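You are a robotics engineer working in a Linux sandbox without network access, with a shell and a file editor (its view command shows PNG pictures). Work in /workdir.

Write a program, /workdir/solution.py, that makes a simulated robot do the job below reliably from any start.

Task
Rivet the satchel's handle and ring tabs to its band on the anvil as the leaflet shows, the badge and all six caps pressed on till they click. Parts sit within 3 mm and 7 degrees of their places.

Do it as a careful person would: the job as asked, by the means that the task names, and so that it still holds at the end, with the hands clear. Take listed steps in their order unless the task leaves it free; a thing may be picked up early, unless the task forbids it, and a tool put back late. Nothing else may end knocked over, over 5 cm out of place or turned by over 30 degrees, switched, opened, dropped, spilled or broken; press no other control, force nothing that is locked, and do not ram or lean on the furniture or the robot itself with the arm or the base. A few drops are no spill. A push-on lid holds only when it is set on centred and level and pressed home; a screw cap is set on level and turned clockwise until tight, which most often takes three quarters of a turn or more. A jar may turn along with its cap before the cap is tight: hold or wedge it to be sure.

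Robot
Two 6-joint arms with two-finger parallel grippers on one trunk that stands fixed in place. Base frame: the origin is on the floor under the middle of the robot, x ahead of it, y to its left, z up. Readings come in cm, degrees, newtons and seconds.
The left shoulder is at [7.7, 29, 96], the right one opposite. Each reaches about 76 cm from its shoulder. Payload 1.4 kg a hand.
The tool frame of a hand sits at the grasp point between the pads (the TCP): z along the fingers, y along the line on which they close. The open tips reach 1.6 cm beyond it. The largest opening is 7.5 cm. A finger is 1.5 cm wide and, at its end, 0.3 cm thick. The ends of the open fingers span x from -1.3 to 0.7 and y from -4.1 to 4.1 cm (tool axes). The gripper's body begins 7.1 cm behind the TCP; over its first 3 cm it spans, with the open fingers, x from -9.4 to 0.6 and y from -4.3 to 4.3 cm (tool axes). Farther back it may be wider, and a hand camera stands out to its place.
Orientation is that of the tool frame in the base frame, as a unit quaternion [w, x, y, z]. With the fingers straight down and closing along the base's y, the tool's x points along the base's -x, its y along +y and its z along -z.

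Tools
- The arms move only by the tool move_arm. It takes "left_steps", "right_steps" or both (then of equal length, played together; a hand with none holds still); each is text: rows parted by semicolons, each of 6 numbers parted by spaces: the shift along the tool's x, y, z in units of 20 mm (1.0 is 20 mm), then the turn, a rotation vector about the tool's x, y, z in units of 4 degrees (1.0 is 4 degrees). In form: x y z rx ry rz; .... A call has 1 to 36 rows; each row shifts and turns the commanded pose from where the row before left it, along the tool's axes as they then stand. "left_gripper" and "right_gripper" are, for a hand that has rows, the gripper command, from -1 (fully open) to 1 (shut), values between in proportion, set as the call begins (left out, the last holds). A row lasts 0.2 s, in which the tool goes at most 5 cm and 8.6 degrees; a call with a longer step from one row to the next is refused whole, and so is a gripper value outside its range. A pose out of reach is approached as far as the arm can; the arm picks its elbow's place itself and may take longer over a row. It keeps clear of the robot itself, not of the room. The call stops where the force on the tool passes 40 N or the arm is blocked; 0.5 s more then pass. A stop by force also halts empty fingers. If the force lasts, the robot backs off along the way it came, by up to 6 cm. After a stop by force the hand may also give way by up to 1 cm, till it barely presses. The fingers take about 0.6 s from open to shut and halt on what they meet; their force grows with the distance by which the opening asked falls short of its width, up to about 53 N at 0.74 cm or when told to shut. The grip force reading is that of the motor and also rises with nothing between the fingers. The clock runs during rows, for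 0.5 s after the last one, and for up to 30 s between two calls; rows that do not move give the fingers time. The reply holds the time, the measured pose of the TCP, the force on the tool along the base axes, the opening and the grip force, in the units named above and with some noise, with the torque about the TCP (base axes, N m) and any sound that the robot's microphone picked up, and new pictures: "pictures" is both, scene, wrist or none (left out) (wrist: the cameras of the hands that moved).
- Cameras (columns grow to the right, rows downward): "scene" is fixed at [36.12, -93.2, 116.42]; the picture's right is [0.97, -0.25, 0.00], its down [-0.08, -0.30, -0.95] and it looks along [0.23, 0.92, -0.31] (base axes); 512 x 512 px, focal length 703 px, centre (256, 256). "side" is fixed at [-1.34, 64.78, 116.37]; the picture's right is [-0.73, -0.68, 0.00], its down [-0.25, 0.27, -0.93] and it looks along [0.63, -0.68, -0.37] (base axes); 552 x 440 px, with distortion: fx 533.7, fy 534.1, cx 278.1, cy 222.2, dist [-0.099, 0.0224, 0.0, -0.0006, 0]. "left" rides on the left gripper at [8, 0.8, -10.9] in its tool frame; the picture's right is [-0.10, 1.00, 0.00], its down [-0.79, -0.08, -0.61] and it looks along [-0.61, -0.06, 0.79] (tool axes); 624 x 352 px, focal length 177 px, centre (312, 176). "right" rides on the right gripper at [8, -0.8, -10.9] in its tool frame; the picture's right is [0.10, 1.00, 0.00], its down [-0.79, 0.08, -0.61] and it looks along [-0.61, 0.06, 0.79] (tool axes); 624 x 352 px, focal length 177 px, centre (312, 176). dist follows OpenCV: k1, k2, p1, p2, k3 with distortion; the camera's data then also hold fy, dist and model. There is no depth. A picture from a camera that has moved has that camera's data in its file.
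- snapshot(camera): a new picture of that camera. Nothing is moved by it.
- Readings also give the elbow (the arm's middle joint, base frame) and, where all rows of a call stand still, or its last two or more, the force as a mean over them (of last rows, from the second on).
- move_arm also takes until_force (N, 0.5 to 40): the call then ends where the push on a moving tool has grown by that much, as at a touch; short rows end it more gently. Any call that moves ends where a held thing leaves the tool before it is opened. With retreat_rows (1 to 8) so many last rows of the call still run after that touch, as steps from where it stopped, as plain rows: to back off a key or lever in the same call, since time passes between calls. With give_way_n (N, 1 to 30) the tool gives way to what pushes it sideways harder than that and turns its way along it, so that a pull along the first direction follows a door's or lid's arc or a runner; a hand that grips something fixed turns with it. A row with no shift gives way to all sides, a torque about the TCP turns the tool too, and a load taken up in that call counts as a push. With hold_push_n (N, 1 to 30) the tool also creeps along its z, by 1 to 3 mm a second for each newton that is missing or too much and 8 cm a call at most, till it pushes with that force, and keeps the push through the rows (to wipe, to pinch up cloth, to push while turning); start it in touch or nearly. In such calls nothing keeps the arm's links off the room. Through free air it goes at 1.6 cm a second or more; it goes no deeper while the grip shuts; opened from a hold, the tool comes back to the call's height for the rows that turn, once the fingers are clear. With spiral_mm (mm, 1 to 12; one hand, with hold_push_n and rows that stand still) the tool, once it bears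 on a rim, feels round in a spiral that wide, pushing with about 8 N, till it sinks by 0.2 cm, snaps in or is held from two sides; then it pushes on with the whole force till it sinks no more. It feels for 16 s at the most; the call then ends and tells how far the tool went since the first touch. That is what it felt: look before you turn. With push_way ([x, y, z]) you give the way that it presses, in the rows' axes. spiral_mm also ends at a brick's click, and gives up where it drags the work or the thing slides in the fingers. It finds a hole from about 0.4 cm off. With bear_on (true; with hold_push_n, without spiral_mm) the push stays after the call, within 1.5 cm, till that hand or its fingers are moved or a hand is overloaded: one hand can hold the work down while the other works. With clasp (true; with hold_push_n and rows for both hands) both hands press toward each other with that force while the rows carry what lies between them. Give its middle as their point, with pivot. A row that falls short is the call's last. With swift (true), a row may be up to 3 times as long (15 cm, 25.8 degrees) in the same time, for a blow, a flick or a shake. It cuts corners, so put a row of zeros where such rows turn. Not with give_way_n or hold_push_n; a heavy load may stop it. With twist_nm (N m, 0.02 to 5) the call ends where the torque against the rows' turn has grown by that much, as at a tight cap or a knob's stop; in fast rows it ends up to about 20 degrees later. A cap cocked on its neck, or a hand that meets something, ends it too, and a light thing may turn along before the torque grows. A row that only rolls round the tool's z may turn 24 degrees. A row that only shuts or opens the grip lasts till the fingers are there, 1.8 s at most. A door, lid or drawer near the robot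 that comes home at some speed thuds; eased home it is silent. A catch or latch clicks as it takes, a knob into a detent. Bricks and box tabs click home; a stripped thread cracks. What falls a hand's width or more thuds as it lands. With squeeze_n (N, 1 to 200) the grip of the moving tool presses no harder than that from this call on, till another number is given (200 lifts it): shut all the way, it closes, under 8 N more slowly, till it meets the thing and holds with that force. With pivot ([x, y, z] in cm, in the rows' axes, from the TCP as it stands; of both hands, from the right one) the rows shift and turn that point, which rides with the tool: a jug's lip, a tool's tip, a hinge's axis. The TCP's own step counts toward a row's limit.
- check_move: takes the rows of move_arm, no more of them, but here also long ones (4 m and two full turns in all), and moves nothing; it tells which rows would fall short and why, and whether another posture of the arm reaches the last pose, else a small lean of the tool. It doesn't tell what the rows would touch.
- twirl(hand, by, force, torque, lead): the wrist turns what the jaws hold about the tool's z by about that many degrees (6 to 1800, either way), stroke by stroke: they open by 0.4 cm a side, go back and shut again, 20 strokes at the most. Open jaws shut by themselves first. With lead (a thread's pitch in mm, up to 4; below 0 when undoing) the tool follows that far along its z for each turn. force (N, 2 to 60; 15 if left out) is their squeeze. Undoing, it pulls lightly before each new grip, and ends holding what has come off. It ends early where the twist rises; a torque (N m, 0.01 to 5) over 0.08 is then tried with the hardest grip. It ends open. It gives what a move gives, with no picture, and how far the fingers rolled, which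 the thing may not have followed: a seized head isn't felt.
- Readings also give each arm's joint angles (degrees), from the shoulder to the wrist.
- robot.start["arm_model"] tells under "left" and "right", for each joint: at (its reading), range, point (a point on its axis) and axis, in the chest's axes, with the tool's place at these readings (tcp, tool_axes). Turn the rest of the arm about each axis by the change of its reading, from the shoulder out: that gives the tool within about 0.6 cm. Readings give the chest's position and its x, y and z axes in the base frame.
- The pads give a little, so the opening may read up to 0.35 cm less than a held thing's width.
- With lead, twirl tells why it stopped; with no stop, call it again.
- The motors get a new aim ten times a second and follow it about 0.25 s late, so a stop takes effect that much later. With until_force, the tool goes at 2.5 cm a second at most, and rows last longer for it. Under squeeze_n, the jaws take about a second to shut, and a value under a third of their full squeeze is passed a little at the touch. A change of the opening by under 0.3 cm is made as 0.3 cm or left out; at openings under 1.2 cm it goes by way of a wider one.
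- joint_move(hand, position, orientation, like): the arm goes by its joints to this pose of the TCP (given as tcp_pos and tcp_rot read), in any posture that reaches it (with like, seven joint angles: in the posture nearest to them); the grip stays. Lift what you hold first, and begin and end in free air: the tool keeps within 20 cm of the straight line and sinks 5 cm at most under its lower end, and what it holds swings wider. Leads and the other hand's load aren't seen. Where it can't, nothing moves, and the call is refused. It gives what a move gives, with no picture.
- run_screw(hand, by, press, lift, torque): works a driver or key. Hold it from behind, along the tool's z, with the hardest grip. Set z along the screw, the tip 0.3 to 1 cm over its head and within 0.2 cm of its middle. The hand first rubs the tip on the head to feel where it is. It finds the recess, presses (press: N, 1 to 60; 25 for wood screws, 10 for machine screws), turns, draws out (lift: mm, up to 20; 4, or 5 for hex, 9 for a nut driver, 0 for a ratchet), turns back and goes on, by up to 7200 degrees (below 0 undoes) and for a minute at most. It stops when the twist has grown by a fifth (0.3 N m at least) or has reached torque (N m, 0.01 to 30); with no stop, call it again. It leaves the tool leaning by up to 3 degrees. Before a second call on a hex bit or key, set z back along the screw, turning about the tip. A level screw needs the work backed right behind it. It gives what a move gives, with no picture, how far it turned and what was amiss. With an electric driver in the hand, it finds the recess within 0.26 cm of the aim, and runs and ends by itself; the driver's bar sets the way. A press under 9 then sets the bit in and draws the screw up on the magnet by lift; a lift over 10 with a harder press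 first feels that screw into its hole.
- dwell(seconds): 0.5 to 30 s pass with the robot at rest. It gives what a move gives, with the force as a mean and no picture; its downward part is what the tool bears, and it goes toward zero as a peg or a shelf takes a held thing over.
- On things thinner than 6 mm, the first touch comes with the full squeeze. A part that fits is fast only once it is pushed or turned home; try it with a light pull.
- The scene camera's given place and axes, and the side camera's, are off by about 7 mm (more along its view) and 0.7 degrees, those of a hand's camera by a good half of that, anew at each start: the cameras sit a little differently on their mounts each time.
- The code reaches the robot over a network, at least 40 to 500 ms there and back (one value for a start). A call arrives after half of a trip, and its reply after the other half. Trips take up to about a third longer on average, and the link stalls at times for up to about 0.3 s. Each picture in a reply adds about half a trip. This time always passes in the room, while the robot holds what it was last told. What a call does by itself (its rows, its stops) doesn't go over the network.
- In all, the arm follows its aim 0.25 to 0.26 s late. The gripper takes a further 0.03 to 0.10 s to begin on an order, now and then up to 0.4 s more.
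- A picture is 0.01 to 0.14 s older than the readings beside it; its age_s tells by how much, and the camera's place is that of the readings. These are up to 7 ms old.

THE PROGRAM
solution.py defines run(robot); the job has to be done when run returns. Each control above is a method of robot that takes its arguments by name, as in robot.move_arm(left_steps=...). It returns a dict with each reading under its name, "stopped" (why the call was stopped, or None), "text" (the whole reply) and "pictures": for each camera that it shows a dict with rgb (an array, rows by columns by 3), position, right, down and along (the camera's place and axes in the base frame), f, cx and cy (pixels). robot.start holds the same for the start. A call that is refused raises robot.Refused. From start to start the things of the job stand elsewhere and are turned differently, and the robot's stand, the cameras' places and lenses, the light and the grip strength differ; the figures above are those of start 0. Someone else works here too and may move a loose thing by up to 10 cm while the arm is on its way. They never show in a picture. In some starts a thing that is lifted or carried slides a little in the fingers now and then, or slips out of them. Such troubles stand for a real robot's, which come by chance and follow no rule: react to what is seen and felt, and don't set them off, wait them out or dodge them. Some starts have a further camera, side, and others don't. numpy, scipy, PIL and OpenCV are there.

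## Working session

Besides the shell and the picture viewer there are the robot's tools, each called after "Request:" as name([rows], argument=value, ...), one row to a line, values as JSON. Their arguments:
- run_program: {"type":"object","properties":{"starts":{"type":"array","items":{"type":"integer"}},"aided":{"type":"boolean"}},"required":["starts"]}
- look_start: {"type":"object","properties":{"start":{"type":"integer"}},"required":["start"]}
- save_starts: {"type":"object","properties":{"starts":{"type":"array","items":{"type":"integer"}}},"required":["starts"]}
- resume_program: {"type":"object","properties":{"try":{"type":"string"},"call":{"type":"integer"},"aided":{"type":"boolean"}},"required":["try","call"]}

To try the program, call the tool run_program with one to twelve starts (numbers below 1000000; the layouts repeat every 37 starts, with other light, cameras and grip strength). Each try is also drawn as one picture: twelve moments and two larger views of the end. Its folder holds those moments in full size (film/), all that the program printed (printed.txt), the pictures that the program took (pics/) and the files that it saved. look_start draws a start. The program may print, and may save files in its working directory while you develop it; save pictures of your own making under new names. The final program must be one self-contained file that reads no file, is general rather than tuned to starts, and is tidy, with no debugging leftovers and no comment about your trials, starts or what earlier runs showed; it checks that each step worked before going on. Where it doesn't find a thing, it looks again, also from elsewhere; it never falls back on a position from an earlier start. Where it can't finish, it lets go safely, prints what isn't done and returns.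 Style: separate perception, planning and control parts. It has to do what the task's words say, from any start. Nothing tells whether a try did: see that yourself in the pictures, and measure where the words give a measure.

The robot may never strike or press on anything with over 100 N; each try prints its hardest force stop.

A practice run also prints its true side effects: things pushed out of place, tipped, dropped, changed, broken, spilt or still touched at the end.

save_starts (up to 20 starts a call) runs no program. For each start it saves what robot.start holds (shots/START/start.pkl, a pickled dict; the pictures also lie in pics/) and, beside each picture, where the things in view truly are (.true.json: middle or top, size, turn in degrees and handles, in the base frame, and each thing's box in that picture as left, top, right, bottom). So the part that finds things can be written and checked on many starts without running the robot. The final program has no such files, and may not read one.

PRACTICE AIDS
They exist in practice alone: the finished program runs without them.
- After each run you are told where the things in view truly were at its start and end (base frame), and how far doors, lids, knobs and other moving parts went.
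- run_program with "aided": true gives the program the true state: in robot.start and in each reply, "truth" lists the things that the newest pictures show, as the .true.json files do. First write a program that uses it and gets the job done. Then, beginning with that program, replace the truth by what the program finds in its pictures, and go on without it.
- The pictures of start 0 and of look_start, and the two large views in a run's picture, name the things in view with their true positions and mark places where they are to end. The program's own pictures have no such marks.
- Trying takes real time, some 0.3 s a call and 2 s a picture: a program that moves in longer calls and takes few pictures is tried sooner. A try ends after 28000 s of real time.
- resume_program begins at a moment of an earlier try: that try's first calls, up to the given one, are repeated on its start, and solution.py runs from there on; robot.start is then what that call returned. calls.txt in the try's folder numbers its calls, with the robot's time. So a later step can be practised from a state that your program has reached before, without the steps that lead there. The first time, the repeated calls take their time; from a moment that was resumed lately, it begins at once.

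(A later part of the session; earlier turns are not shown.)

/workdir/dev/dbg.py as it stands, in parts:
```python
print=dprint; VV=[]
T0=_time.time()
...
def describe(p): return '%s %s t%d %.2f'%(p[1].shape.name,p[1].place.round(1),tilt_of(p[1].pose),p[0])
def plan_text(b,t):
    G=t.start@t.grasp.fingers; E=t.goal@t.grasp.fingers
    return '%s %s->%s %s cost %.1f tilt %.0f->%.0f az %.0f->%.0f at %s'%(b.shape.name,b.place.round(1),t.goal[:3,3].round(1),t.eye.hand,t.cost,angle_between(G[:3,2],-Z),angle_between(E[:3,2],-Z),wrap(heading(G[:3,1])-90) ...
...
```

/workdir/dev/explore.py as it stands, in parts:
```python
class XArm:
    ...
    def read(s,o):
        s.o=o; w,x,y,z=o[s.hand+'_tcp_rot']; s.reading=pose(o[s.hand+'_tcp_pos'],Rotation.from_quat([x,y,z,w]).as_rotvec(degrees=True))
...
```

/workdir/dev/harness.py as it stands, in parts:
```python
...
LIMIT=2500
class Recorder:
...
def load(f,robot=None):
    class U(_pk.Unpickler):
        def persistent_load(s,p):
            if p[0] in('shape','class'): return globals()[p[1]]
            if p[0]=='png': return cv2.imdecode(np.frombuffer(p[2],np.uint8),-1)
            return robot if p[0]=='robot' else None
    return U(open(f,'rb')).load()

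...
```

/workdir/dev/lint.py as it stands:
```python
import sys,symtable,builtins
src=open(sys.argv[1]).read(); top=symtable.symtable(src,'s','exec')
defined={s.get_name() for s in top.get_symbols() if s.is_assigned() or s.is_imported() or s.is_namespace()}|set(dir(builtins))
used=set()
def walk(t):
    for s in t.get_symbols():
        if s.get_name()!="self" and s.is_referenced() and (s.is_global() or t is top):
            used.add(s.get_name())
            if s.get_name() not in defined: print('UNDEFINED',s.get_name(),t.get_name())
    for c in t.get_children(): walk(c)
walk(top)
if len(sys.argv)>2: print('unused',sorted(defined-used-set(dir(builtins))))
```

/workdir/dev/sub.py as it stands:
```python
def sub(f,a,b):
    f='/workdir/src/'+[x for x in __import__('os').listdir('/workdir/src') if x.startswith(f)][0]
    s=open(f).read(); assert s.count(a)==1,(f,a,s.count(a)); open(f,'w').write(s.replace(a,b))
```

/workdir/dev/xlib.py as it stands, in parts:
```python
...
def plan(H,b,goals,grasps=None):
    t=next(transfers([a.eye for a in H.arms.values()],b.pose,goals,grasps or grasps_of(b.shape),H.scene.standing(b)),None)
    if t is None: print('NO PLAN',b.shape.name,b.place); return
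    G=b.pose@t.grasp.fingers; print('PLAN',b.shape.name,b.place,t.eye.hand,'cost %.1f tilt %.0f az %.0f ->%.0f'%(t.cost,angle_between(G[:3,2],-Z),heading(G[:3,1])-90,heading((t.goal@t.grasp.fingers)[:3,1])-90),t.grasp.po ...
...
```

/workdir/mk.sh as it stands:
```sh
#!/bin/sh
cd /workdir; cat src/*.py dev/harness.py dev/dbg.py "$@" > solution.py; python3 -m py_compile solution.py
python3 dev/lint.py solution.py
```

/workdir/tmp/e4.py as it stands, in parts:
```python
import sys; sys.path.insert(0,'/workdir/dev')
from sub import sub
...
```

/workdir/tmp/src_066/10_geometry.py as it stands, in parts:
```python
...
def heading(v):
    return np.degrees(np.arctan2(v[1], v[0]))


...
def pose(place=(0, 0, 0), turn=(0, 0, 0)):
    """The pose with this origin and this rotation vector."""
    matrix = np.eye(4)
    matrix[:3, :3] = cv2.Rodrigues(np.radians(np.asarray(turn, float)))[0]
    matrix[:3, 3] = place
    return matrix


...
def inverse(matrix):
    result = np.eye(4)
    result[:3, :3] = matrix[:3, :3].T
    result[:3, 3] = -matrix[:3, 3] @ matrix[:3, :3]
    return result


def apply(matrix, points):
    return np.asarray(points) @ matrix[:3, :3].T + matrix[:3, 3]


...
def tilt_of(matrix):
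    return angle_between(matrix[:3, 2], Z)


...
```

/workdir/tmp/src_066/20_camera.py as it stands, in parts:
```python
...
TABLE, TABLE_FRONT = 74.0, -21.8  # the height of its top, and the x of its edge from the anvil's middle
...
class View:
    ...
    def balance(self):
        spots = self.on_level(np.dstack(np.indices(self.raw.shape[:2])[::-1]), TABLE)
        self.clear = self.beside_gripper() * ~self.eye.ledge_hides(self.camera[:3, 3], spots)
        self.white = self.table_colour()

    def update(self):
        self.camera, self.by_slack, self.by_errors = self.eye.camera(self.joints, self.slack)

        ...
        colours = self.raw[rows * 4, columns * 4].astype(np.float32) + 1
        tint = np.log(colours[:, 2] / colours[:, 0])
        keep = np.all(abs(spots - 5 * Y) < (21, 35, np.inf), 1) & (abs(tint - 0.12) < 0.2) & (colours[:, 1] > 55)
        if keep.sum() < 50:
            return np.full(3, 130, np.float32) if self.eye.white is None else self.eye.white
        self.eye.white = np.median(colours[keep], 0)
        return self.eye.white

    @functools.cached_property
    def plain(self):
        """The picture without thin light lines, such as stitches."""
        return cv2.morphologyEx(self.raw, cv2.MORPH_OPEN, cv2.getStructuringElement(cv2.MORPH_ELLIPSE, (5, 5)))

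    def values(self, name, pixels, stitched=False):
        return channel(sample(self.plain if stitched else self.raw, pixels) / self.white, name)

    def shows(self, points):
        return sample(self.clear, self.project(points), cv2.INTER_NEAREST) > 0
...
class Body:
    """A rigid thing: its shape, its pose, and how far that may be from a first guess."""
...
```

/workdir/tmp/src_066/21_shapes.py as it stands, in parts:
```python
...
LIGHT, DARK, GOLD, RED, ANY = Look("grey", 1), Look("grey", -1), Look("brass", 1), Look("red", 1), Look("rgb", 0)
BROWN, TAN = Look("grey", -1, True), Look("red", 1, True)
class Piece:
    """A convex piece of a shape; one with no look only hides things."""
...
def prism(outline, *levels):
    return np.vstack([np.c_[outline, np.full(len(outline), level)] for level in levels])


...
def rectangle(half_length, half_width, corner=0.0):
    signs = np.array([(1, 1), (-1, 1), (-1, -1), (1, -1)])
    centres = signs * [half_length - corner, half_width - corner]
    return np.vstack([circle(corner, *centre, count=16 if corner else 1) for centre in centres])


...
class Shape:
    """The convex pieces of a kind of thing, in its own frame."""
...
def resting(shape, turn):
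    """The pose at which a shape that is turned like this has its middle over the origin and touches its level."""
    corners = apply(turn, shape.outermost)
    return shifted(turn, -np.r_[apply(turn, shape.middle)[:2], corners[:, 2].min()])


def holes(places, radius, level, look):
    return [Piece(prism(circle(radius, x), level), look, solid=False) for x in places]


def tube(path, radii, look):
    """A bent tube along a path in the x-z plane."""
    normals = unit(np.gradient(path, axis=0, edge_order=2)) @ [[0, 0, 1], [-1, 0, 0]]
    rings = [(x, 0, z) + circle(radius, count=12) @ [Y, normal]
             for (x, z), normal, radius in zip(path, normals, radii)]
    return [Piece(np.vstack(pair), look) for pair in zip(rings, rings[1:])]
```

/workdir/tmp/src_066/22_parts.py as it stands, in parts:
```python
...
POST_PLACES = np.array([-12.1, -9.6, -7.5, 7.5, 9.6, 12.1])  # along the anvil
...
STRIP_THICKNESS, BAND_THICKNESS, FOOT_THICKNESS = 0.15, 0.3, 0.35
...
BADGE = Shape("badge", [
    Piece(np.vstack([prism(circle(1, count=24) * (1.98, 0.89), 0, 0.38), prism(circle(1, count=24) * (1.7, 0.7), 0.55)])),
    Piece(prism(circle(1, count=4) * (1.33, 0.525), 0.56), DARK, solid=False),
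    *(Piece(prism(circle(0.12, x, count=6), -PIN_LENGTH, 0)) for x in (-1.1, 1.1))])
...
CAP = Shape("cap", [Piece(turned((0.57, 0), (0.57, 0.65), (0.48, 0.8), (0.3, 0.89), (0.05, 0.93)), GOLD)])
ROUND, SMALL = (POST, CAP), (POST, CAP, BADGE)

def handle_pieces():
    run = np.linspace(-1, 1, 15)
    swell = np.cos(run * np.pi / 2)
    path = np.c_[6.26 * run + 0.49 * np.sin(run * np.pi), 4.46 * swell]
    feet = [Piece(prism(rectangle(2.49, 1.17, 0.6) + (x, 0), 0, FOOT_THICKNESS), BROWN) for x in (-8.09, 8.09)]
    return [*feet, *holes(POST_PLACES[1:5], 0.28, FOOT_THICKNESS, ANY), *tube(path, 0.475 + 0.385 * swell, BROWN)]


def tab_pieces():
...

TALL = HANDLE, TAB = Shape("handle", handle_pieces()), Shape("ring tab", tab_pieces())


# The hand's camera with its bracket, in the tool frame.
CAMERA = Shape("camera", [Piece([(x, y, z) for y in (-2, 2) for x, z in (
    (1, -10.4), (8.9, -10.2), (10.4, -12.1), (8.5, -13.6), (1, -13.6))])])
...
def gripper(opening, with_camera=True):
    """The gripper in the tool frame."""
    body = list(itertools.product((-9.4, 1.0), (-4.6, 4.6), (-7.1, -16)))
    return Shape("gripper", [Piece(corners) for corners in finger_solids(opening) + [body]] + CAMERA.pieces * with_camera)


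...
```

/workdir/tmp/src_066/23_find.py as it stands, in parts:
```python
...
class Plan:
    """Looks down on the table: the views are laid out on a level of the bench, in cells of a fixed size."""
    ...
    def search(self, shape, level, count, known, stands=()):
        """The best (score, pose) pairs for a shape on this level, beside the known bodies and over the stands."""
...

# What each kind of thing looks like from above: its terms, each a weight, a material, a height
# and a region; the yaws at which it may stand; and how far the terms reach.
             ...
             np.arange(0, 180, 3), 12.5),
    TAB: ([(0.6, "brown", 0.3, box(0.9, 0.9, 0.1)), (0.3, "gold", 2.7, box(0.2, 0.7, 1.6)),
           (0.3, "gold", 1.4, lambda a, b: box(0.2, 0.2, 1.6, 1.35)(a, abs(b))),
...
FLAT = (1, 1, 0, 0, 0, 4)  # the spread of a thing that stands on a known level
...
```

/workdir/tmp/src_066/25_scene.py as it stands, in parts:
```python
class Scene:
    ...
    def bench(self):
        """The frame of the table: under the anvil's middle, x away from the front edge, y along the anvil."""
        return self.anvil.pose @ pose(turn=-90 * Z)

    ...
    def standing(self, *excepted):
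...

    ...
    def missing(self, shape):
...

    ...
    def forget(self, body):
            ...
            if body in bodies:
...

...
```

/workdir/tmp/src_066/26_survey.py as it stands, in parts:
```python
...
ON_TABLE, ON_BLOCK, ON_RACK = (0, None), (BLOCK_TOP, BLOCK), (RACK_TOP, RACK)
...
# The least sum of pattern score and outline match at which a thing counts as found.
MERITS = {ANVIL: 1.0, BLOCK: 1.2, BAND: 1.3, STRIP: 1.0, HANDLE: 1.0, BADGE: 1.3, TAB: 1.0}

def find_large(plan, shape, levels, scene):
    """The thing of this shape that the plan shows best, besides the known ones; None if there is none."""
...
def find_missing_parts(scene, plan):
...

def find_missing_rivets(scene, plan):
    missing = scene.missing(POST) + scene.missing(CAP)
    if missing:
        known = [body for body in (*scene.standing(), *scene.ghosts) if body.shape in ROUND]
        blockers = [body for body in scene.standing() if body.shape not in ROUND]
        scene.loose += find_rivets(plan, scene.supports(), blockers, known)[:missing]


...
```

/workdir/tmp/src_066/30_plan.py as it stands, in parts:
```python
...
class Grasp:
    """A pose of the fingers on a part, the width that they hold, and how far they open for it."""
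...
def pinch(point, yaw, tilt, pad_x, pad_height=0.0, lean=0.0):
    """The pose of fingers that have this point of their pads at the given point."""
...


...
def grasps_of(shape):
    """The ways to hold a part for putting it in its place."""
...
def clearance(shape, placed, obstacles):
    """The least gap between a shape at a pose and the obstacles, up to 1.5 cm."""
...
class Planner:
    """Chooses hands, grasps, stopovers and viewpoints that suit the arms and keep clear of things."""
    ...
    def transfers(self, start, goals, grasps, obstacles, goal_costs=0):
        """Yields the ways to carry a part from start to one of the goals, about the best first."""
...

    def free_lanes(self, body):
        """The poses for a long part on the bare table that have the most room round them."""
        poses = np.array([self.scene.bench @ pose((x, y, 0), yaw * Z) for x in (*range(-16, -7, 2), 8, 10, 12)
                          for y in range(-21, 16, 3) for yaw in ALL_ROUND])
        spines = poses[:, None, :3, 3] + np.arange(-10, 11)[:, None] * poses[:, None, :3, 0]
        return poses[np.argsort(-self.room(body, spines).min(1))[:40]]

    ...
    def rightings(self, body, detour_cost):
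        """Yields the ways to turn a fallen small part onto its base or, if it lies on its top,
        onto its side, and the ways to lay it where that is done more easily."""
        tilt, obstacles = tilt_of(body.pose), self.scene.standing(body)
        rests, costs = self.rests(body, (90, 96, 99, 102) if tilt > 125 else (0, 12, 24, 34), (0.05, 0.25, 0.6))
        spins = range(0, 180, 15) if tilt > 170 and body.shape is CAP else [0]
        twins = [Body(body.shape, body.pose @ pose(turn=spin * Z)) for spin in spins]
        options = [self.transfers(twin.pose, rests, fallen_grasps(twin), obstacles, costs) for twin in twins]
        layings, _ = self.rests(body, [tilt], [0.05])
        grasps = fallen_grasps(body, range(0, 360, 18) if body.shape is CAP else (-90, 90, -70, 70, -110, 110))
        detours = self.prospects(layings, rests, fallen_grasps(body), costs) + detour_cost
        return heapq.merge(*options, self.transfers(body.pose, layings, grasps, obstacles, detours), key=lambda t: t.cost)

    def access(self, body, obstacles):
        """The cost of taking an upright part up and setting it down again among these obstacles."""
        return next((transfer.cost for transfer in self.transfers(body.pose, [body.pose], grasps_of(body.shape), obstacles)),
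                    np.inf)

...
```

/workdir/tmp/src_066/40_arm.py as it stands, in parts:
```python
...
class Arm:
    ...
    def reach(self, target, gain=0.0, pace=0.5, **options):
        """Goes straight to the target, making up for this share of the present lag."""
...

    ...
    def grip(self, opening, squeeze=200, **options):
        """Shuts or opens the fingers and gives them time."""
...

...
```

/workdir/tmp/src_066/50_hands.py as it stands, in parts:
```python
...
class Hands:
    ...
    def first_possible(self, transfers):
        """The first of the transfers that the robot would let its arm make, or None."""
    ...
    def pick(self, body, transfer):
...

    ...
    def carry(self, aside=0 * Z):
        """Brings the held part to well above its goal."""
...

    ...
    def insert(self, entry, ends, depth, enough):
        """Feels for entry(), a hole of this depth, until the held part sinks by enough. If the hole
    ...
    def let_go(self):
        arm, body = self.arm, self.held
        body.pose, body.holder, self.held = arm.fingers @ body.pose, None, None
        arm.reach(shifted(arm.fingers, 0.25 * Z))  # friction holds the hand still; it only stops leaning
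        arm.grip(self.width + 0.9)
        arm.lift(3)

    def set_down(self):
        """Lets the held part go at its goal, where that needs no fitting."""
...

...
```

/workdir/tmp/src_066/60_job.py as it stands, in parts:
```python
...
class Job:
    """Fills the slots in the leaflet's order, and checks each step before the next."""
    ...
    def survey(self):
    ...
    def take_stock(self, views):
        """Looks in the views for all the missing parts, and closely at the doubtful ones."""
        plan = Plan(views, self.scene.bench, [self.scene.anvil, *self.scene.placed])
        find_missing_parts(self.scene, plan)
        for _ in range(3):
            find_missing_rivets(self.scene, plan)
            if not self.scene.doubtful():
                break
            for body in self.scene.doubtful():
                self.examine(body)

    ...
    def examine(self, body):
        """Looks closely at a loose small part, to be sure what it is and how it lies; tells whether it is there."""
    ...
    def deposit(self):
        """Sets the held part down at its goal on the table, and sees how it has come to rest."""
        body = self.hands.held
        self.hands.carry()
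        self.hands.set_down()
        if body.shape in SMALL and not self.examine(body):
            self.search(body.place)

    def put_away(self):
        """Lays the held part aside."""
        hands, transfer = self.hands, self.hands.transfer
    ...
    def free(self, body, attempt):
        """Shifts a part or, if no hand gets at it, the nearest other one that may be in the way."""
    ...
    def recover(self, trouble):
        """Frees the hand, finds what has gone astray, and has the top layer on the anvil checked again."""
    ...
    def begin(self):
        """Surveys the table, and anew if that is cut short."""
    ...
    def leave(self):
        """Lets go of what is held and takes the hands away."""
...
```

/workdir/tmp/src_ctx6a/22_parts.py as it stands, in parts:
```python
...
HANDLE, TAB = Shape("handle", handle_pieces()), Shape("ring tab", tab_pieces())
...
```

```bash
cd /workdir; cat dev/sub.py; grep -n "class Body" -A32 src/20_camera.py; python3 - <<'E'
import sys; sys.path.insert(0,'/workdir/dev'); from sub import sub
sub('22','''def handle_pieces():
    run = np.linspace(-1, 1, 15)
    swell = np.cos(run * np.pi / 2)
    path = np.c_[6.26 * run + 0.49 * np.sin(run * np.pi), 4.46 * swell]
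    feet = [Piece(prism(rectangle(2.49, 1.17, 0.6) + (x, 0), 0, FOOT_THICKNESS), BROWN) for x in (-8.09, 8.09)]
    return [*feet, *holes(POST_PLACES[1:5], 0.28, FOOT_THICKNESS, ANY), *tube(path, 0.475 + 0.385 * swell, BROWN)]
''','''def arch(count):
    """Points of the middle line of the handle's arch in its x-z plane, and the arch's radius at each."""
    run = np.linspace(-1, 1, count)
    swell = np.cos(run * np.pi / 2)
    return np.c_[6.26 * run + 0.49 * np.sin(run * np.pi), 4.46 * swell], 0.475 + 0.385 * swell


def handle_pieces():
    feet = [Piece(prism(rectangle(2.49, 1.17, 0.6) + (x, 0), 0, FOOT_THICKNESS), BROWN) for x in (-8.09, 8.09)]
    return [*feet, *holes(POST_PLACES[1:5], 0.28, FOOT_THICKNESS, ANY), *tube(*arch(15), BROWN)]
''')
sub('22','''Shape("ring tab", tab_pieces())
''','''Shape("ring tab", tab_pieces())

ON_SIDE = resting(HANDLE, pose(turn=94 * X))  # how the handle lies when it has fallen over
FALLEN_HANDLE = Shape("handle", [Piece(apply(ON_SIDE, piece.corners), piece.look) for piece in HANDLE.solids])
''')
sub('23','''# What each kind of thing looks like from above''','''def round_fallen_handle(inner, outer):
    feet = [(side * x, FOOT_THICKNESS / 2) for side in (-1, 1) for x in np.arange(6.4, 10.3, 0.2)]
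    spine = KDTree(apply(ON_SIDE, np.vstack([arch(80)[0], feet]) @ [X, Z])[:, :2])

    def inside(along, across):
        distance = spine.query(np.dstack([along, across]))[0]
        return (inner <= distance) & (distance < outer)
    return inside


# What each kind of thing looks like from above''')
sub('23','''    TAB: ([(0.6, "brown"''','''    FALLEN_HANDLE: ([(1, "brown", 1.0, round_fallen_handle(0, 0.45)), (-1, "brown", 1.0, round_fallen_handle(2, 2.8))],
                    np.arange(0, 360, 4), 13.5),
    TAB: ([(0.6, "brown"''')
sub('26','HANDLE: 1.0, BADGE: 1.3,','HANDLE: 1.0, FALLEN_HANDLE: 1.1, BADGE: 1.3,')
sub('26','''def find_missing_rivets(''','''def find_fallen_handle(scene, plan):
    fallen = scene.missing(HANDLE) and find_large(plan, FALLEN_HANDLE, [ON_TABLE], scene)
    if fallen:
        scene.loose.append(Body(HANDLE, fallen.pose @ ON_SIDE, FLAT))


def find_missing_rivets(''')
sub('60','''        find_missing_parts(self.scene, plan)
''','''        find_missing_parts(self.scene, plan)
        find_fallen_handle(self.scene, plan)
''')
sub('30','''@functools.cache
def pushes_on(''','''def fallen_handle_grasps(body):
    """The ways to hold a handle that lies on its side by the top of its arch, with the fingertips down at the table."""
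    top, grasps, opening = apply(body.pose, 4.46 * Z), [], 2.7
    for turn, tilt, lean in itertools.product((0, 180), range(-32, 41, 8), range(-15, 16, 5)):
        fingers = pinch(top, heading(body.pose[:3, 0]) + turn, tilt, 0.1, 0, lean)
        depth = (apply(fingers, gripper(opening).corners)[:, 2].min() - TABLE - 0.03) / -fingers[2, 2]
        if depth > 0.2:
            grasps.append(Grasp(inverse(body.pose) @ fingers @ pose(depth * Z), 1.72, opening, 25 * (0.8 - depth) ** 2))
    return grasps


# The room, beside a handle that is being stood up, that the wrist needs; the hand is then almost level.
WRIST = Shape("wrist", [Piece(list(itertools.product((-6, 6), (13, 28), (3.2, 16))))])


@functools.cache
def pushes_on(''')
sub('30','''    def free_lanes(self, body):
        """The poses for a long part on the bare table that have the most room round them."""''','''    def free_lanes(self, body, count=40):
        """So many poses for a long part on the bare table that have the most room round them."""''')
sub('30','min(1))[:40]]','min(1))[:count]]')
sub('30','''        tilt, obstacles = tilt_of(body.pose), self.scene.standing(body)
        rests, costs = self.rests(body, (90''','''        if body.shape is HANDLE:
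            return self.handle_rightings(body)
        tilt, obstacles = tilt_of(body.pose), self.scene.standing(body)
        rests, costs = self.rests(body, (90''')
sub('30','''"""Yields the ways to turn a fallen small part onto its base''','''"""Yields the ways to turn a fallen part onto its base''')
sub('30','''    def access(self''','''    def handle_rightings(self, body):
        """Yields the ways to turn a fallen handle onto its feet, or so nearly that it rocks onto them."""
        obstacles, rests, costs = self.scene.standing(body), [], []
        for flat in self.free_lanes(body, 400):
            x, y, _ = apply(inverse(self.scene.bench) @ flat, WRIST.corners).T
            if x.max() < self.BACK and y.max() < self.LEFT and all(
                    clearance(shape, flat, obstacles) > 0.8 for shape in (WRIST, HANDLE)):
                for roll in (4, 12):
                    rests.append(flat @ pose((0.1 + 1.17 * np.sin(np.radians(roll))) * Z, roll * X))
                    costs.append((roll / 10) ** 2)
        return self.transfers(body.pose, rests, fallen_handle_grasps(body), obstacles, costs) if rests else iter(())

    def access(self''')
sub('50','''        arm.grip(self.width + 0.9)
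''','''        if abs(arm.fingers[2, 1]) > 0.8:  # one finger is under the part, and would lift it
            arm.grip(self.width + 1.6)
            arm.reach(arm.fingers @ pose(-3.5 * Z), 0.5)
        else:
            arm.grip(self.width + 0.9)
''')
sub('60','''        self.hands.set_down()
        if body.shape in SMALL and not self.examine(body):
''','''        self.hands.set_down()
        if body.shape is HANDLE and tilt_of(self.hands.transfer.start) > 35:
            self.scene.forget(body)
            self.search(body.place)
        elif body.shape in SMALL and not self.examine(body):
''')
E
cat src/*.py dev/harness.py dev/dbg.py > tmp/devsol.py
cat > tmp/t_plan.py <<'E'
import sys,time,glob; sys.path.insert(0,'/workdir/tmp')
import devsol; from devsol import *
import builtins; print=builtins.print; devsol.print=print
fs=sorted(glob.glob('/workdir/runs/06[0-3]*/survey.pkl'))
print(len(fs))
k0=int(sys.argv[1])
for f in fs[k0::2][:3]:
    S=load(f); sc=S['sc']; V=S['V']
    eyes=list({v.eye:0 for v in V})
    h=[b for b in sc.loose if b.shape is HANDLE][0]
    pl=Planner(sc,eyes); print(f,sc.anvil.place,h.place)
    sc.loose=[b for b in sc.loose if b.shape in (CAP,HANDLE)]
    up=h.pose
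    for x,y,yaw in ((9,3,90),(9,3,-90),(-10,5,90),(-10,5,-90),(10,0,20)):
        h.pose=sc.bench@pose((x,y,0),yaw*Z)@ON_SIDE
        t0=time.time(); t=next(pl.rightings(h,5),None)
        print('  ',x,y,yaw,t and plan_text(h,t), t and 'gc %.1f'%t.grasp.cost,'%.1fs'%(time.time()-t0),flush=True)
E
(timeout 70 python3 tmp/t_plan.py 0 > tmp/o0.txt 2>&1 & timeout 70 python3 tmp/t_plan.py 1 > tmp/o1.txt 2>&1; wait); cat tmp/o0.txt tmp/o1.txt
```

```text
def sub(f,a,b):
    f='/workdir/src/'+[x for x in __import__('os').listdir('/workdir/src') if x.startswith(f)][0]
    s=open(f).read(); assert s.count(a)==1,(f,a,s.count(a)); open(f,'w').write(s.replace(a,b))
197:class Body:
198-    """A rigid thing: its shape, its pose, and how far that may be from a first guess."""
199-
200-    def __init__(self, shape, guess, spread=(0,) * 6):
201-        self.shape = shape
202-        self.pose = guess.copy()
203-        self.holder = None  # the eye of the hand that holds it; the pose is then in the tool frame
204-        self.berth = None  # where it last stood as a loose part
205-        self.sunk = -np.inf  # the level in its own frame under which a recess hides it
206-        self.certainty = np.inf  # how well a small part matched, until it has been looked at closely
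207-        self.expect(spread)
208-
209-    def expect(self, spread, about=None):
210-        """Takes the pose as the guess; the spread is along and round the axes of this frame, if one is given."""
211-        about = pose(self.place) if about is None else about
212-        lever = np.radians(np.cross(about[:3, 3] - self.place, np.eye(3)))
213-        moves = np.kron(np.eye(2), about[:3, :3].T) @ np.block([[np.eye(3), lever], [np.zeros((3, 3)), np.eye(3)]])
214-        self.guess, self.weights = self.pose.copy(), moves.T @ np.diag(np.maximum(spread, 1e-4) ** -2.0) @ moves
215-
216-    @property
217-    def place(self):
218-        return self.pose[:3, 3]
219-
220-    @property
221-    def middle(self):
222-        return apply(self.pose, self.shape.middle)
223-
224-    @property
225-    def top(self):
226-        return apply(self.pose, self.shape.outermost)[:, 2].max()
227-
228-
229-class Sighting:
4
/workdir/runs/060_start159/survey.pkl [46.85  4.55 74.  ] [57.38  0.82 74.  ]
   9 3 90 handle [53.3  7.6 75.2]->[34.9 -4.5 74.3] left cost 9.3 tilt 40->84 az -90->-45 at [-0.5 -0.4  4.5] gc 0.9 0.5s
   9 3 -90 handle [58.4  7.6 75.2]->[36.9  4.5 74.3] left cost 3.1 tilt 24->83 az 90->-105 at [ 0.2 -0.6  4.5] gc 0.5 0.5s
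   -10 5 90 handle [34.3  9.5 75.2]->[34.8 13.5 74.3] left cost 2.1 tilt 5->77 az -90->-60 at [-0.1 -0.7  4.4] gc 0.2 0.8s
   -10 5 -90 handle [39.3  9.5 75.2]->[ 59.  -10.4  74.3] right cost 2.3 tilt 9->77 az 90->-60 at [-0.2 -0.6  4.4] gc 0.7 1.0s
   10 0 20 handle [56.   7.  75.2]->[ 59.  -10.4  74.3] right cost 2.6 tilt 40->84 az 20->120 at [ 0.5 -0.4  4.5] gc 0.9 0.3s
/workdir/runs/060_start169/survey.pkl [47.24 -6.39 74.  ] [47.69 -4.88 74.  ]
   9 3 90 handle [53.7 -3.4 75.2]->[ 59.1 -27.5  74.3] right cost 8.7 tilt 24->83 az -90->-60 at [ 0.2 -0.6  4.5] gc 0.5 0.3s
   9 3 -90 handle [58.8 -3.4 75.2]->[39.2 -6.3 74.3] right cost 3.8 tilt 24->83 az -90->105 at [-0.2 -0.6  4.5] gc 0.5 0.4s
   -10 5 90 handle [34.7 -1.3 75.2]->[39.3 -0.3 74.2] right cost 1.4 tilt 9->85 az 90->75 at [ 0.2 -0.6  4.4] gc 0.7 0.3s
   -10 5 -90 handle [39.8 -1.3 75.2]->[ 59.1 -27.5  74.2] right cost 1.5 tilt 10->80 az 90->-60 at [-0.1 -0.6  4.4] gc 1.2 0.4s
   10 0 20 handle [56.4 -4.1 75.2]->[39.3  5.7 74.3] right cost 2.9 tilt 32->83 az 20->60 at [ 0.4 -0.5  4.5] gc 0.7 0.4s
4
/workdir/runs/060_start162/survey.pkl [51.99  8.97 74.  ] [58.83  8.87 74.  ]
   9 3 90 None None 0.3s
   9 3 -90 handle [63.5 12.  75.2]->[42.   6.  74.2] left cost 3.4 tilt 10->80 az 90->-75 at [-0.1 -0.6  4.4] gc 1.2 0.4s
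   -10 5 90 None None 0.5s
   -10 5 -90 handle [44.5 14.  75.2]->[42.   6.  74.2] left cost 1.5 tilt 5->85 az 90->-75 at [-0.1 -0.7  4.4] gc 0.2 0.6s
   10 0 20 handle [61.1 11.3 75.2]->[38.  -3.  74.3] left cost 6.9 tilt 40->84 az 20->60 at [ 0.5 -0.4  4.5] gc 0.9 0.3s
/workdir/runs/060_start182/survey.pkl [36.96 -5.93 74.  ] [ 51.61 -17.51  74.  ]
   9 3 90 handle [43.4 -2.9 75.2]->[ 49.  -23.9  74.3] right cost 3.4 tilt 24->83 az -90->-60 at [ 0.2 -0.6  4.5] gc 0.5 0.5s
   9 3 -90 handle [48.5 -2.9 75.2]->[ 49.  -26.9  74.3] right cost 2.9 tilt 5->77 az 90->-60 at [-0.1 -0.7  4.4] gc 0.2 0.5s
   -10 5 90 handle [24.4 -0.9 75.2]->[45.   0.1 74.3] left cost 2.8 tilt 10->72 az -90->-90 at [-0.1 -0.6  4.4] gc 1.2 1.4s
   -10 5 -90 handle [29.5 -0.9 75.2]->[ 49.  -26.9  74.3] right cost 2.8 tilt 16->82 az 90->-60 at [ 0.1 -0.7  4.5] gc 0.2 0.3s
   10 0 20 handle [46.1 -3.5 75.2]->[46.9  9.1 74.3] right cost 2.5 tilt 9->77 az 20->75 at [ 0.2 -0.6  4.4] gc 0.7 0.4s
```

```bash
cd /workdir; cat > dev/x_tip.py <<'E'

def run(robot):
    global LIMIT
    cap=float(open('/workdir/tmp/CAP').read())
    class R(Recorder):
        def __getattr__(s,name):
            if _time.time()-T0>cap and not s.cut: s.cut=1; raise RuntimeError('time cap')
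            return Recorder.__getattr__(s,name)
    robot=R(robot); job=Job(robot); hands=job.hands
    def now(tag):
        t=[t for t in hands.arm.reply.get('truth',[]) if t['name']=='leather handle']
        print('====',tag,'call',robot.n,'real %.0f'%(_time.time()-T0),[describe((0,b)) for b in job.scene.loose if b.shape is HANDLE],[(x['centre'],x['yaw'],x['tilt']) for x in t])
    try:
        job.begin(); now('surveyed')
        h=next(b for b in job.scene.loose if b.shape is HANDLE); pl=job.planner
        goals=[f@pose(1.1*Z,50*X) for f in pl.free_lanes(h,60) if clearance(FALLEN_HANDLE,f@pose(-2.6*Y),job.scene.standing(h))>1.2]
        t=hands.first_possible(pl.transfers(h.pose,goals,grasps_of(HANDLE),job.scene.standing(h)))
        print('TIP',plan_text(h,t)); hands.pick(h,t); hands.carry(); hands.set_down(); now('tipped')
        job.scene.forget(h); job.search(h.place); now('searched')
        for attempt in range(3):
            h=next(b for b in job.scene.loose if b.shape is HANDLE)
            if tilt_of(h.pose)<35: break
            try: job.free(h,attempt)
            except Trouble as e:
                print('TROUBLE',e); job.recover(e)
            now('righted')
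    except Exception: print(_tb.format_exc())
    job.leave()
E
echo 780 > tmp/CAP; ./mk.sh dev/x_tip.py
cat > tmp/t_fp.py <<'E'
import sys,time,glob; sys.path.insert(0,'/workdir/tmp')
import devsol; from devsol import *
import builtins; print=builtins.print; devsol.print=print
fs=sorted(glob.glob('/workdir/runs/0[4-6]*/survey.pkl'))[::-1]
for f in fs[int(sys.argv[1])::2][:int(sys.argv[2])]:
  try:
    S=load(f); sc=S['sc']; V=S['V']
    for v in V:
        v.update(); v.balance()
    sc.loose=[b for b in sc.loose if b.shape is not HANDLE]
    t0=time.time(); plan=Plan(V,sc.bench,[sc.anvil])
    print(f[14:-11],[round(float(s),2) for s,_ in plan.search(FALLEN_HANDLE,0,3,sc.standing(*sc.fixtures))])
    find_fallen_handle(sc,plan); print('   found' ,[describe((0,b)) for b in sc.loose if b.shape is HANDLE],'%.1fs'%(time.time()-t0),flush=True)
  except Exception: print(f,devsol._tb.format_exc()[-600:],flush=True)
E
(timeout 30 python3 tmp/t_fp.py 0 4 > tmp/o0.txt 2>&1 & timeout 30 python3 tmp/t_fp.py 1 4 > tmp/o1.txt 2>&1; wait); cat tmp/o0.txt tmp/o1.txt
```

```text
060_start182 [0.48, 0.3, 0.28]
  cand handle 0 [(array([ 53., -17.]), 0.84)]
   found [] 7.8s
060_start162 [0.48, 0.29, 0.29]
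  cand handle 0 []
   found [] 8.3s
057_start144 [0.44, 0.3, 0.29]
  cand handle 0 [(array([63.,  5.]), 0.82)]
   found [] 7.9s
060_start169 [0.4, 0.23, 0.23]
  cand handle 0 []
   found [] 8.9s
060_start159 [0.39, 0.34, 0.33]
  cand handle 0 []
   found [] 8.2s
057_start143 [0.57, 0.36, 0.34]
  cand handle 0 [(array([60., 10.]), 0.84)]
   found [] 8.6s
```

Request:
run_program(starts=[302,310,303,305], aided=true)

```text
start 302: the program ran to its end; ended at 700 s after 241 calls; force stops 0; side effects: none; picture: runs/067_start302/film.png
truly, at the start (base frame, cm): stiffening strip middle [41.0, 44.5, 76.1], turned -11.0 degrees; leather band middle [39.7, 38.0, 76.2], turned -11.0 degrees; rivet post middle [28.0, -13.1, 74.8], turned 103.0 degrees; rivet post middle [46.2, -9.4, 74.8], turned -104.0 degrees; rivet post middle [29.0, 6.4, 74.8], turned 82.0 degrees; rivet post middle [47.4, 18.5, 74.8], turned 155.0 degrees; rivet post middle [40.8, 22.6, 75.6], turned 112.0 degrees; rivet post middle [26.0, -17.7, 74.8], turned -17.0 degrees; leather handle middle [57.2, 12.6, 76.7], turned 58.0 degrees; ring tab middle [34.6, 24.1, 75.5], turned -113.0 degrees; ring tab middle [36.3, 7.0, 75.5], turned -45.0 degrees; rivet cap middle [57.6, -9.3, 74.5], turned -159.0 degrees; rivet cap middle [52.6, -6.9, 74.5], turned 83.0 degrees; rivet cap middle [57.3, -13.3, 74.5], turned 72.0 degrees; rivet cap middle [26.8, -0.4, 74.5], turned -142.0 degrees; rivet cap middle [46.5, 9.9, 74.5], turned -75.0 degrees
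truly, at the end (base frame, cm): stiffening strip middle [41.0, 44.5, 76.1], turned -11.0 degrees; leather band middle [39.7, 38.0, 76.2], turned -11.0 degrees; rivet post middle [28.0, -13.1, 74.8], turned 103.0 degrees; rivet post middle [46.2, -9.4, 74.8], turned -104.0 degrees; rivet post middle [29.0, 6.4, 74.8], turned 82.0 degrees; rivet post middle [47.4, 18.5, 74.8], turned 155.0 degrees; rivet post middle [40.8, 22.6, 75.6], turned 112.0 degrees; rivet post middle [26.0, -17.7, 74.8], turned -17.0 degrees; leather handle middle [64.2, -5.7, 75.0], turned 115.0 degrees; ring tab middle [34.6, 24.1, 75.5], turned -113.0 degrees; ring tab middle [36.3, 7.0, 75.5], turned -45.0 degrees; rivet cap middle [57.6, -9.3, 74.5], turned -159.0 degrees; rivet cap middle [52.6, -6.9, 74.5], turned 83.0 degrees; rivet cap middle [34.9, 0.0, 74.5], turned 73.0 degrees; rivet cap middle [26.8, -0.4, 74.5], turned -142.0 degrees; rivet cap middle [46.5, 9.9, 74.5], turned -75.0 degrees

start 310: the program ran to its end; ended at 507 s after 150 calls; force stops 0; side effects: none; picture: runs/067_start310/film.png
truly, at the start (base frame, cm): stiffening strip middle [50.4, 38.4, 76.1], turned -14.0 degrees; leather band middle [48.7, 31.9, 76.2], turned -14.0 degrees; rivet post middle [36.5, 14.9, 74.8], turned 69.0 degrees; rivet post middle [36.1, -13.7, 74.8], turned 177.0 degrees; rivet post middle [34.7, -6.5, 74.8], turned -138.0 degrees; rivet post middle [37.7, -8.7, 74.8], turned 9.0 degrees; rivet post middle [48.5, 4.5, 74.8], turned 120.0 degrees; leather handle middle [59.4, 8.9, 76.7], turned -83.0 degrees; ring tab middle [38.3, -1.9, 75.5], turned 132.0 degrees; ring tab middle [42.6, 5.8, 75.5], turned -120.0 degrees; rivet cap middle [67.0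, -16.8, 74.5], turned -40.0 degrees; rivet cap middle [59.3, -12.4, 74.5], turned -99.0 degrees; rivet cap middle [50.1, 11.6, 75.3], turned 173.0 degrees; rivet cap middle [65.8, 9.5, 74.5], turned -81.0 degrees; rivet cap middle [42.4, -13.3, 75.7], turned 35.0 degrees; rivet cap middle [69.7, 0.5, 74.5], turned 109.0 degrees
truly, at the end (base frame, cm): stiffening strip middle [50.4, 38.4, 76.1], turned -14.0 degrees; leather band middle [48.7, 31.9, 76.2], turned -14.0 degrees; rivet post middle [36.5, 14.9, 74.8], turned 69.0 degrees; rivet post middle [47.5, -2.7, 74.8], turned 107.0 degrees; rivet post middle [36.1, -13.7, 74.8], turned 177.0 degrees; rivet post middle [34.7, -6.5, 74.8], turned -138.0 degrees; rivet post middle [37.7, -8.7, 74.8], turned 9.0 degrees; rivet post middle [48.5, 4.5, 74.8], turned 120.0 degrees; leather handle middle [62.4, 15.3, 76.7], turned -89.0 degrees; ring tab middle [38.3, -1.9, 75.5], turned 132.0 degrees; ring tab middle [42.6, 5.8, 75.5], turned -120.0 degrees; rivet cap middle [67.0, -16.8, 74.5], turned -40.0 degrees; rivet cap middle [59.3, -12.4, 74.5], turned -99.0 degrees; rivet cap middle [50.1, 11.6, 75.3], turned 173.0 degrees; rivet cap middle [65.8, 9.5, 74.5], turned -81.0 degrees; rivet cap middle [42.4, -13.3, 75.7], turned 35.0 degrees

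start 303: the program ran to its end; ended at 797 s after 872 calls; force stops 0; side effects: none; picture: runs/067_start303/film.png
truly, at the start (base frame, cm): stiffening strip middle [44.3, 39.3, 76.1], turned 12.0 degrees; leather band middle [45.7, 32.8, 76.2], turned 12.0 degrees; rivet post middle [37.2, 10.5, 74.8], turned 62.0 degrees; rivet post middle [57.4, -6.5, 74.4], turned -132.0 degrees; rivet post middle [40.3, -3.3, 74.8], turned 109.0 degrees; rivet post middle [37.4, -11.5, 74.8], turned 33.0 degrees; rivet post middle [45.4, -0.2, 74.8], turned -57.0 degrees; leather handle middle [63.5, 0.3, 76.7], turned 94.0 degrees; ring tab middle [58.0, 16.5, 75.5], turned 52.0 degrees; ring tab middle [35.8, 23.4, 75.5], turned -38.0 degrees; rivet cap middle [68.0, -18.3, 74.5], turned -59.0 degrees; rivet cap middle [51.4, -19.7, 75.7], turned 27.0 degrees; rivet cap middle [34.9, -0.3, 74.5], turned -149.0 degrees; rivet cap middle [41.2, 0.0, 74.5], turned 137.0 degrees; rivet cap middle [44.9, 16.5, 74.5], turned -36.0 degrees; rivet cap middle [58.8, -20.8, 74.5], turned -113.0 degrees
truly, at the end (base frame, cm): stiffening strip middle [44.3, 39.3, 76.1], turned 12.0 degrees; leather band middle [43.4, 32.6, 76.2], turned 13.0 degrees; rivet post middle [37.2, 10.5, 74.8], turned 62.0 degrees; rivet post middle [57.4, -6.5, 74.4], turned -132.0 degrees; rivet post middle [40.3, -3.3, 74.8], turned 109.0 degrees; rivet post middle [37.4, -11.5, 74.8], turned 33.0 degrees; rivet post middle [45.4, -0.2, 74.8], turned -57.0 degrees; leather handle middle [58.3, 24.2, 75.0], turned -82.0 degrees; ring tab middle [36.4, -6.4, 75.5], turned 120.0 degrees; ring tab middle [35.8, 23.4, 75.5], turned -38.0 degrees; rivet cap middle [68.0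, -18.3, 74.5], turned -59.0 degrees; rivet cap middle [51.4, -19.7, 75.7], turned 27.0 degrees; rivet cap middle [34.9, -0.3, 74.5], turned -149.0 degrees; rivet cap middle [41.2, 0.0, 74.5], turned 137.0 degrees; rivet cap middle [44.9, 16.5, 74.5], turned -36.0 degrees; rivet cap middle [65.1, -16.7, 74.5], turned -139.0 degrees

start 305: the program ran to its end; ended at 556 s after 165 calls; force stops 0; side effects: none; picture: runs/067_start305/film.png
truly, at the start (base frame, cm): stiffening strip middle [40.8, 40.4, 76.1], turned 7.0 degrees; leather band middle [41.6, 33.8, 76.2], turned 7.0 degrees; rivet post middle [42.7, 1.9, 74.8], turned -130.0 degrees; rivet post middle [41.6, -4.3, 74.8], turned 162.0 degrees; rivet post middle [33.8, 1.6, 74.8], turned 122.0 degrees; rivet post middle [31.4, -15.5, 74.8], turned -118.0 degrees; rivet post middle [54.4, -14.4, 74.8], turned -57.0 degrees; leather handle middle [56.2, 13.7, 76.7], turned -89.0 degrees; ring tab middle [64.2, 20.8, 75.5], turned 132.0 degrees; ring tab middle [58.9, -2.1, 75.5], turned -59.0 degrees; rivet cap middle [60.9, 2.4, 74.5], turned -132.0 degrees; rivet cap middle [41.0, 16.7, 74.5], turned -15.0 degrees; rivet cap middle [53.7, -6.0, 74.5], turned 3.0 degrees; rivet cap middle [31.9, 12.2, 74.5], turned 161.0 degrees; rivet cap middle [61.4, -9.7, 74.5], turned -165.0 degrees; oval badge middle [38.9, 10.2, 75.6], turned -117.0 degrees
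truly, at the end (base frame, cm): stiffening strip middle [40.8, 40.4, 76.1], turned 7.0 degrees; leather band middle [41.6, 33.8, 76.2], turned 7.0 degrees; rivet post middle [42.7, 1.9, 74.8], turned -130.0 degrees; rivet post middle [41.6, -4.3, 74.8], turned 162.0 degrees; rivet post middle [33.8, 1.6, 74.8], turned 122.0 degrees; rivet post middle [45.4, -5.2, 75.6], turned -173.0 degrees; rivet post middle [31.4, -15.5, 74.8], turned -118.0 degrees; rivet post middle [54.4, -14.4, 74.8], turned -57.0 degrees; leather handle middle [55.8, -6.1, 76.7], turned -77.0 degrees; ring tab middle [64.2, 20.8, 75.5], turned 132.0 degrees; ring tab middle [58.9, -2.1, 75.5], turned -59.0 degrees; rivet cap middle [60.9, 2.4, 74.5], turned -132.0 degrees; rivet cap middle [41.0, 16.7, 74.5], turned -15.0 degrees; rivet cap middle [53.7, -6.0, 74.5], turned 3.0 degrees; rivet cap middle [51.8, 16.3, 74.5], turned -40.0 degrees; rivet cap middle [31.9, 12.2, 74.5], turned 161.0 degrees
```

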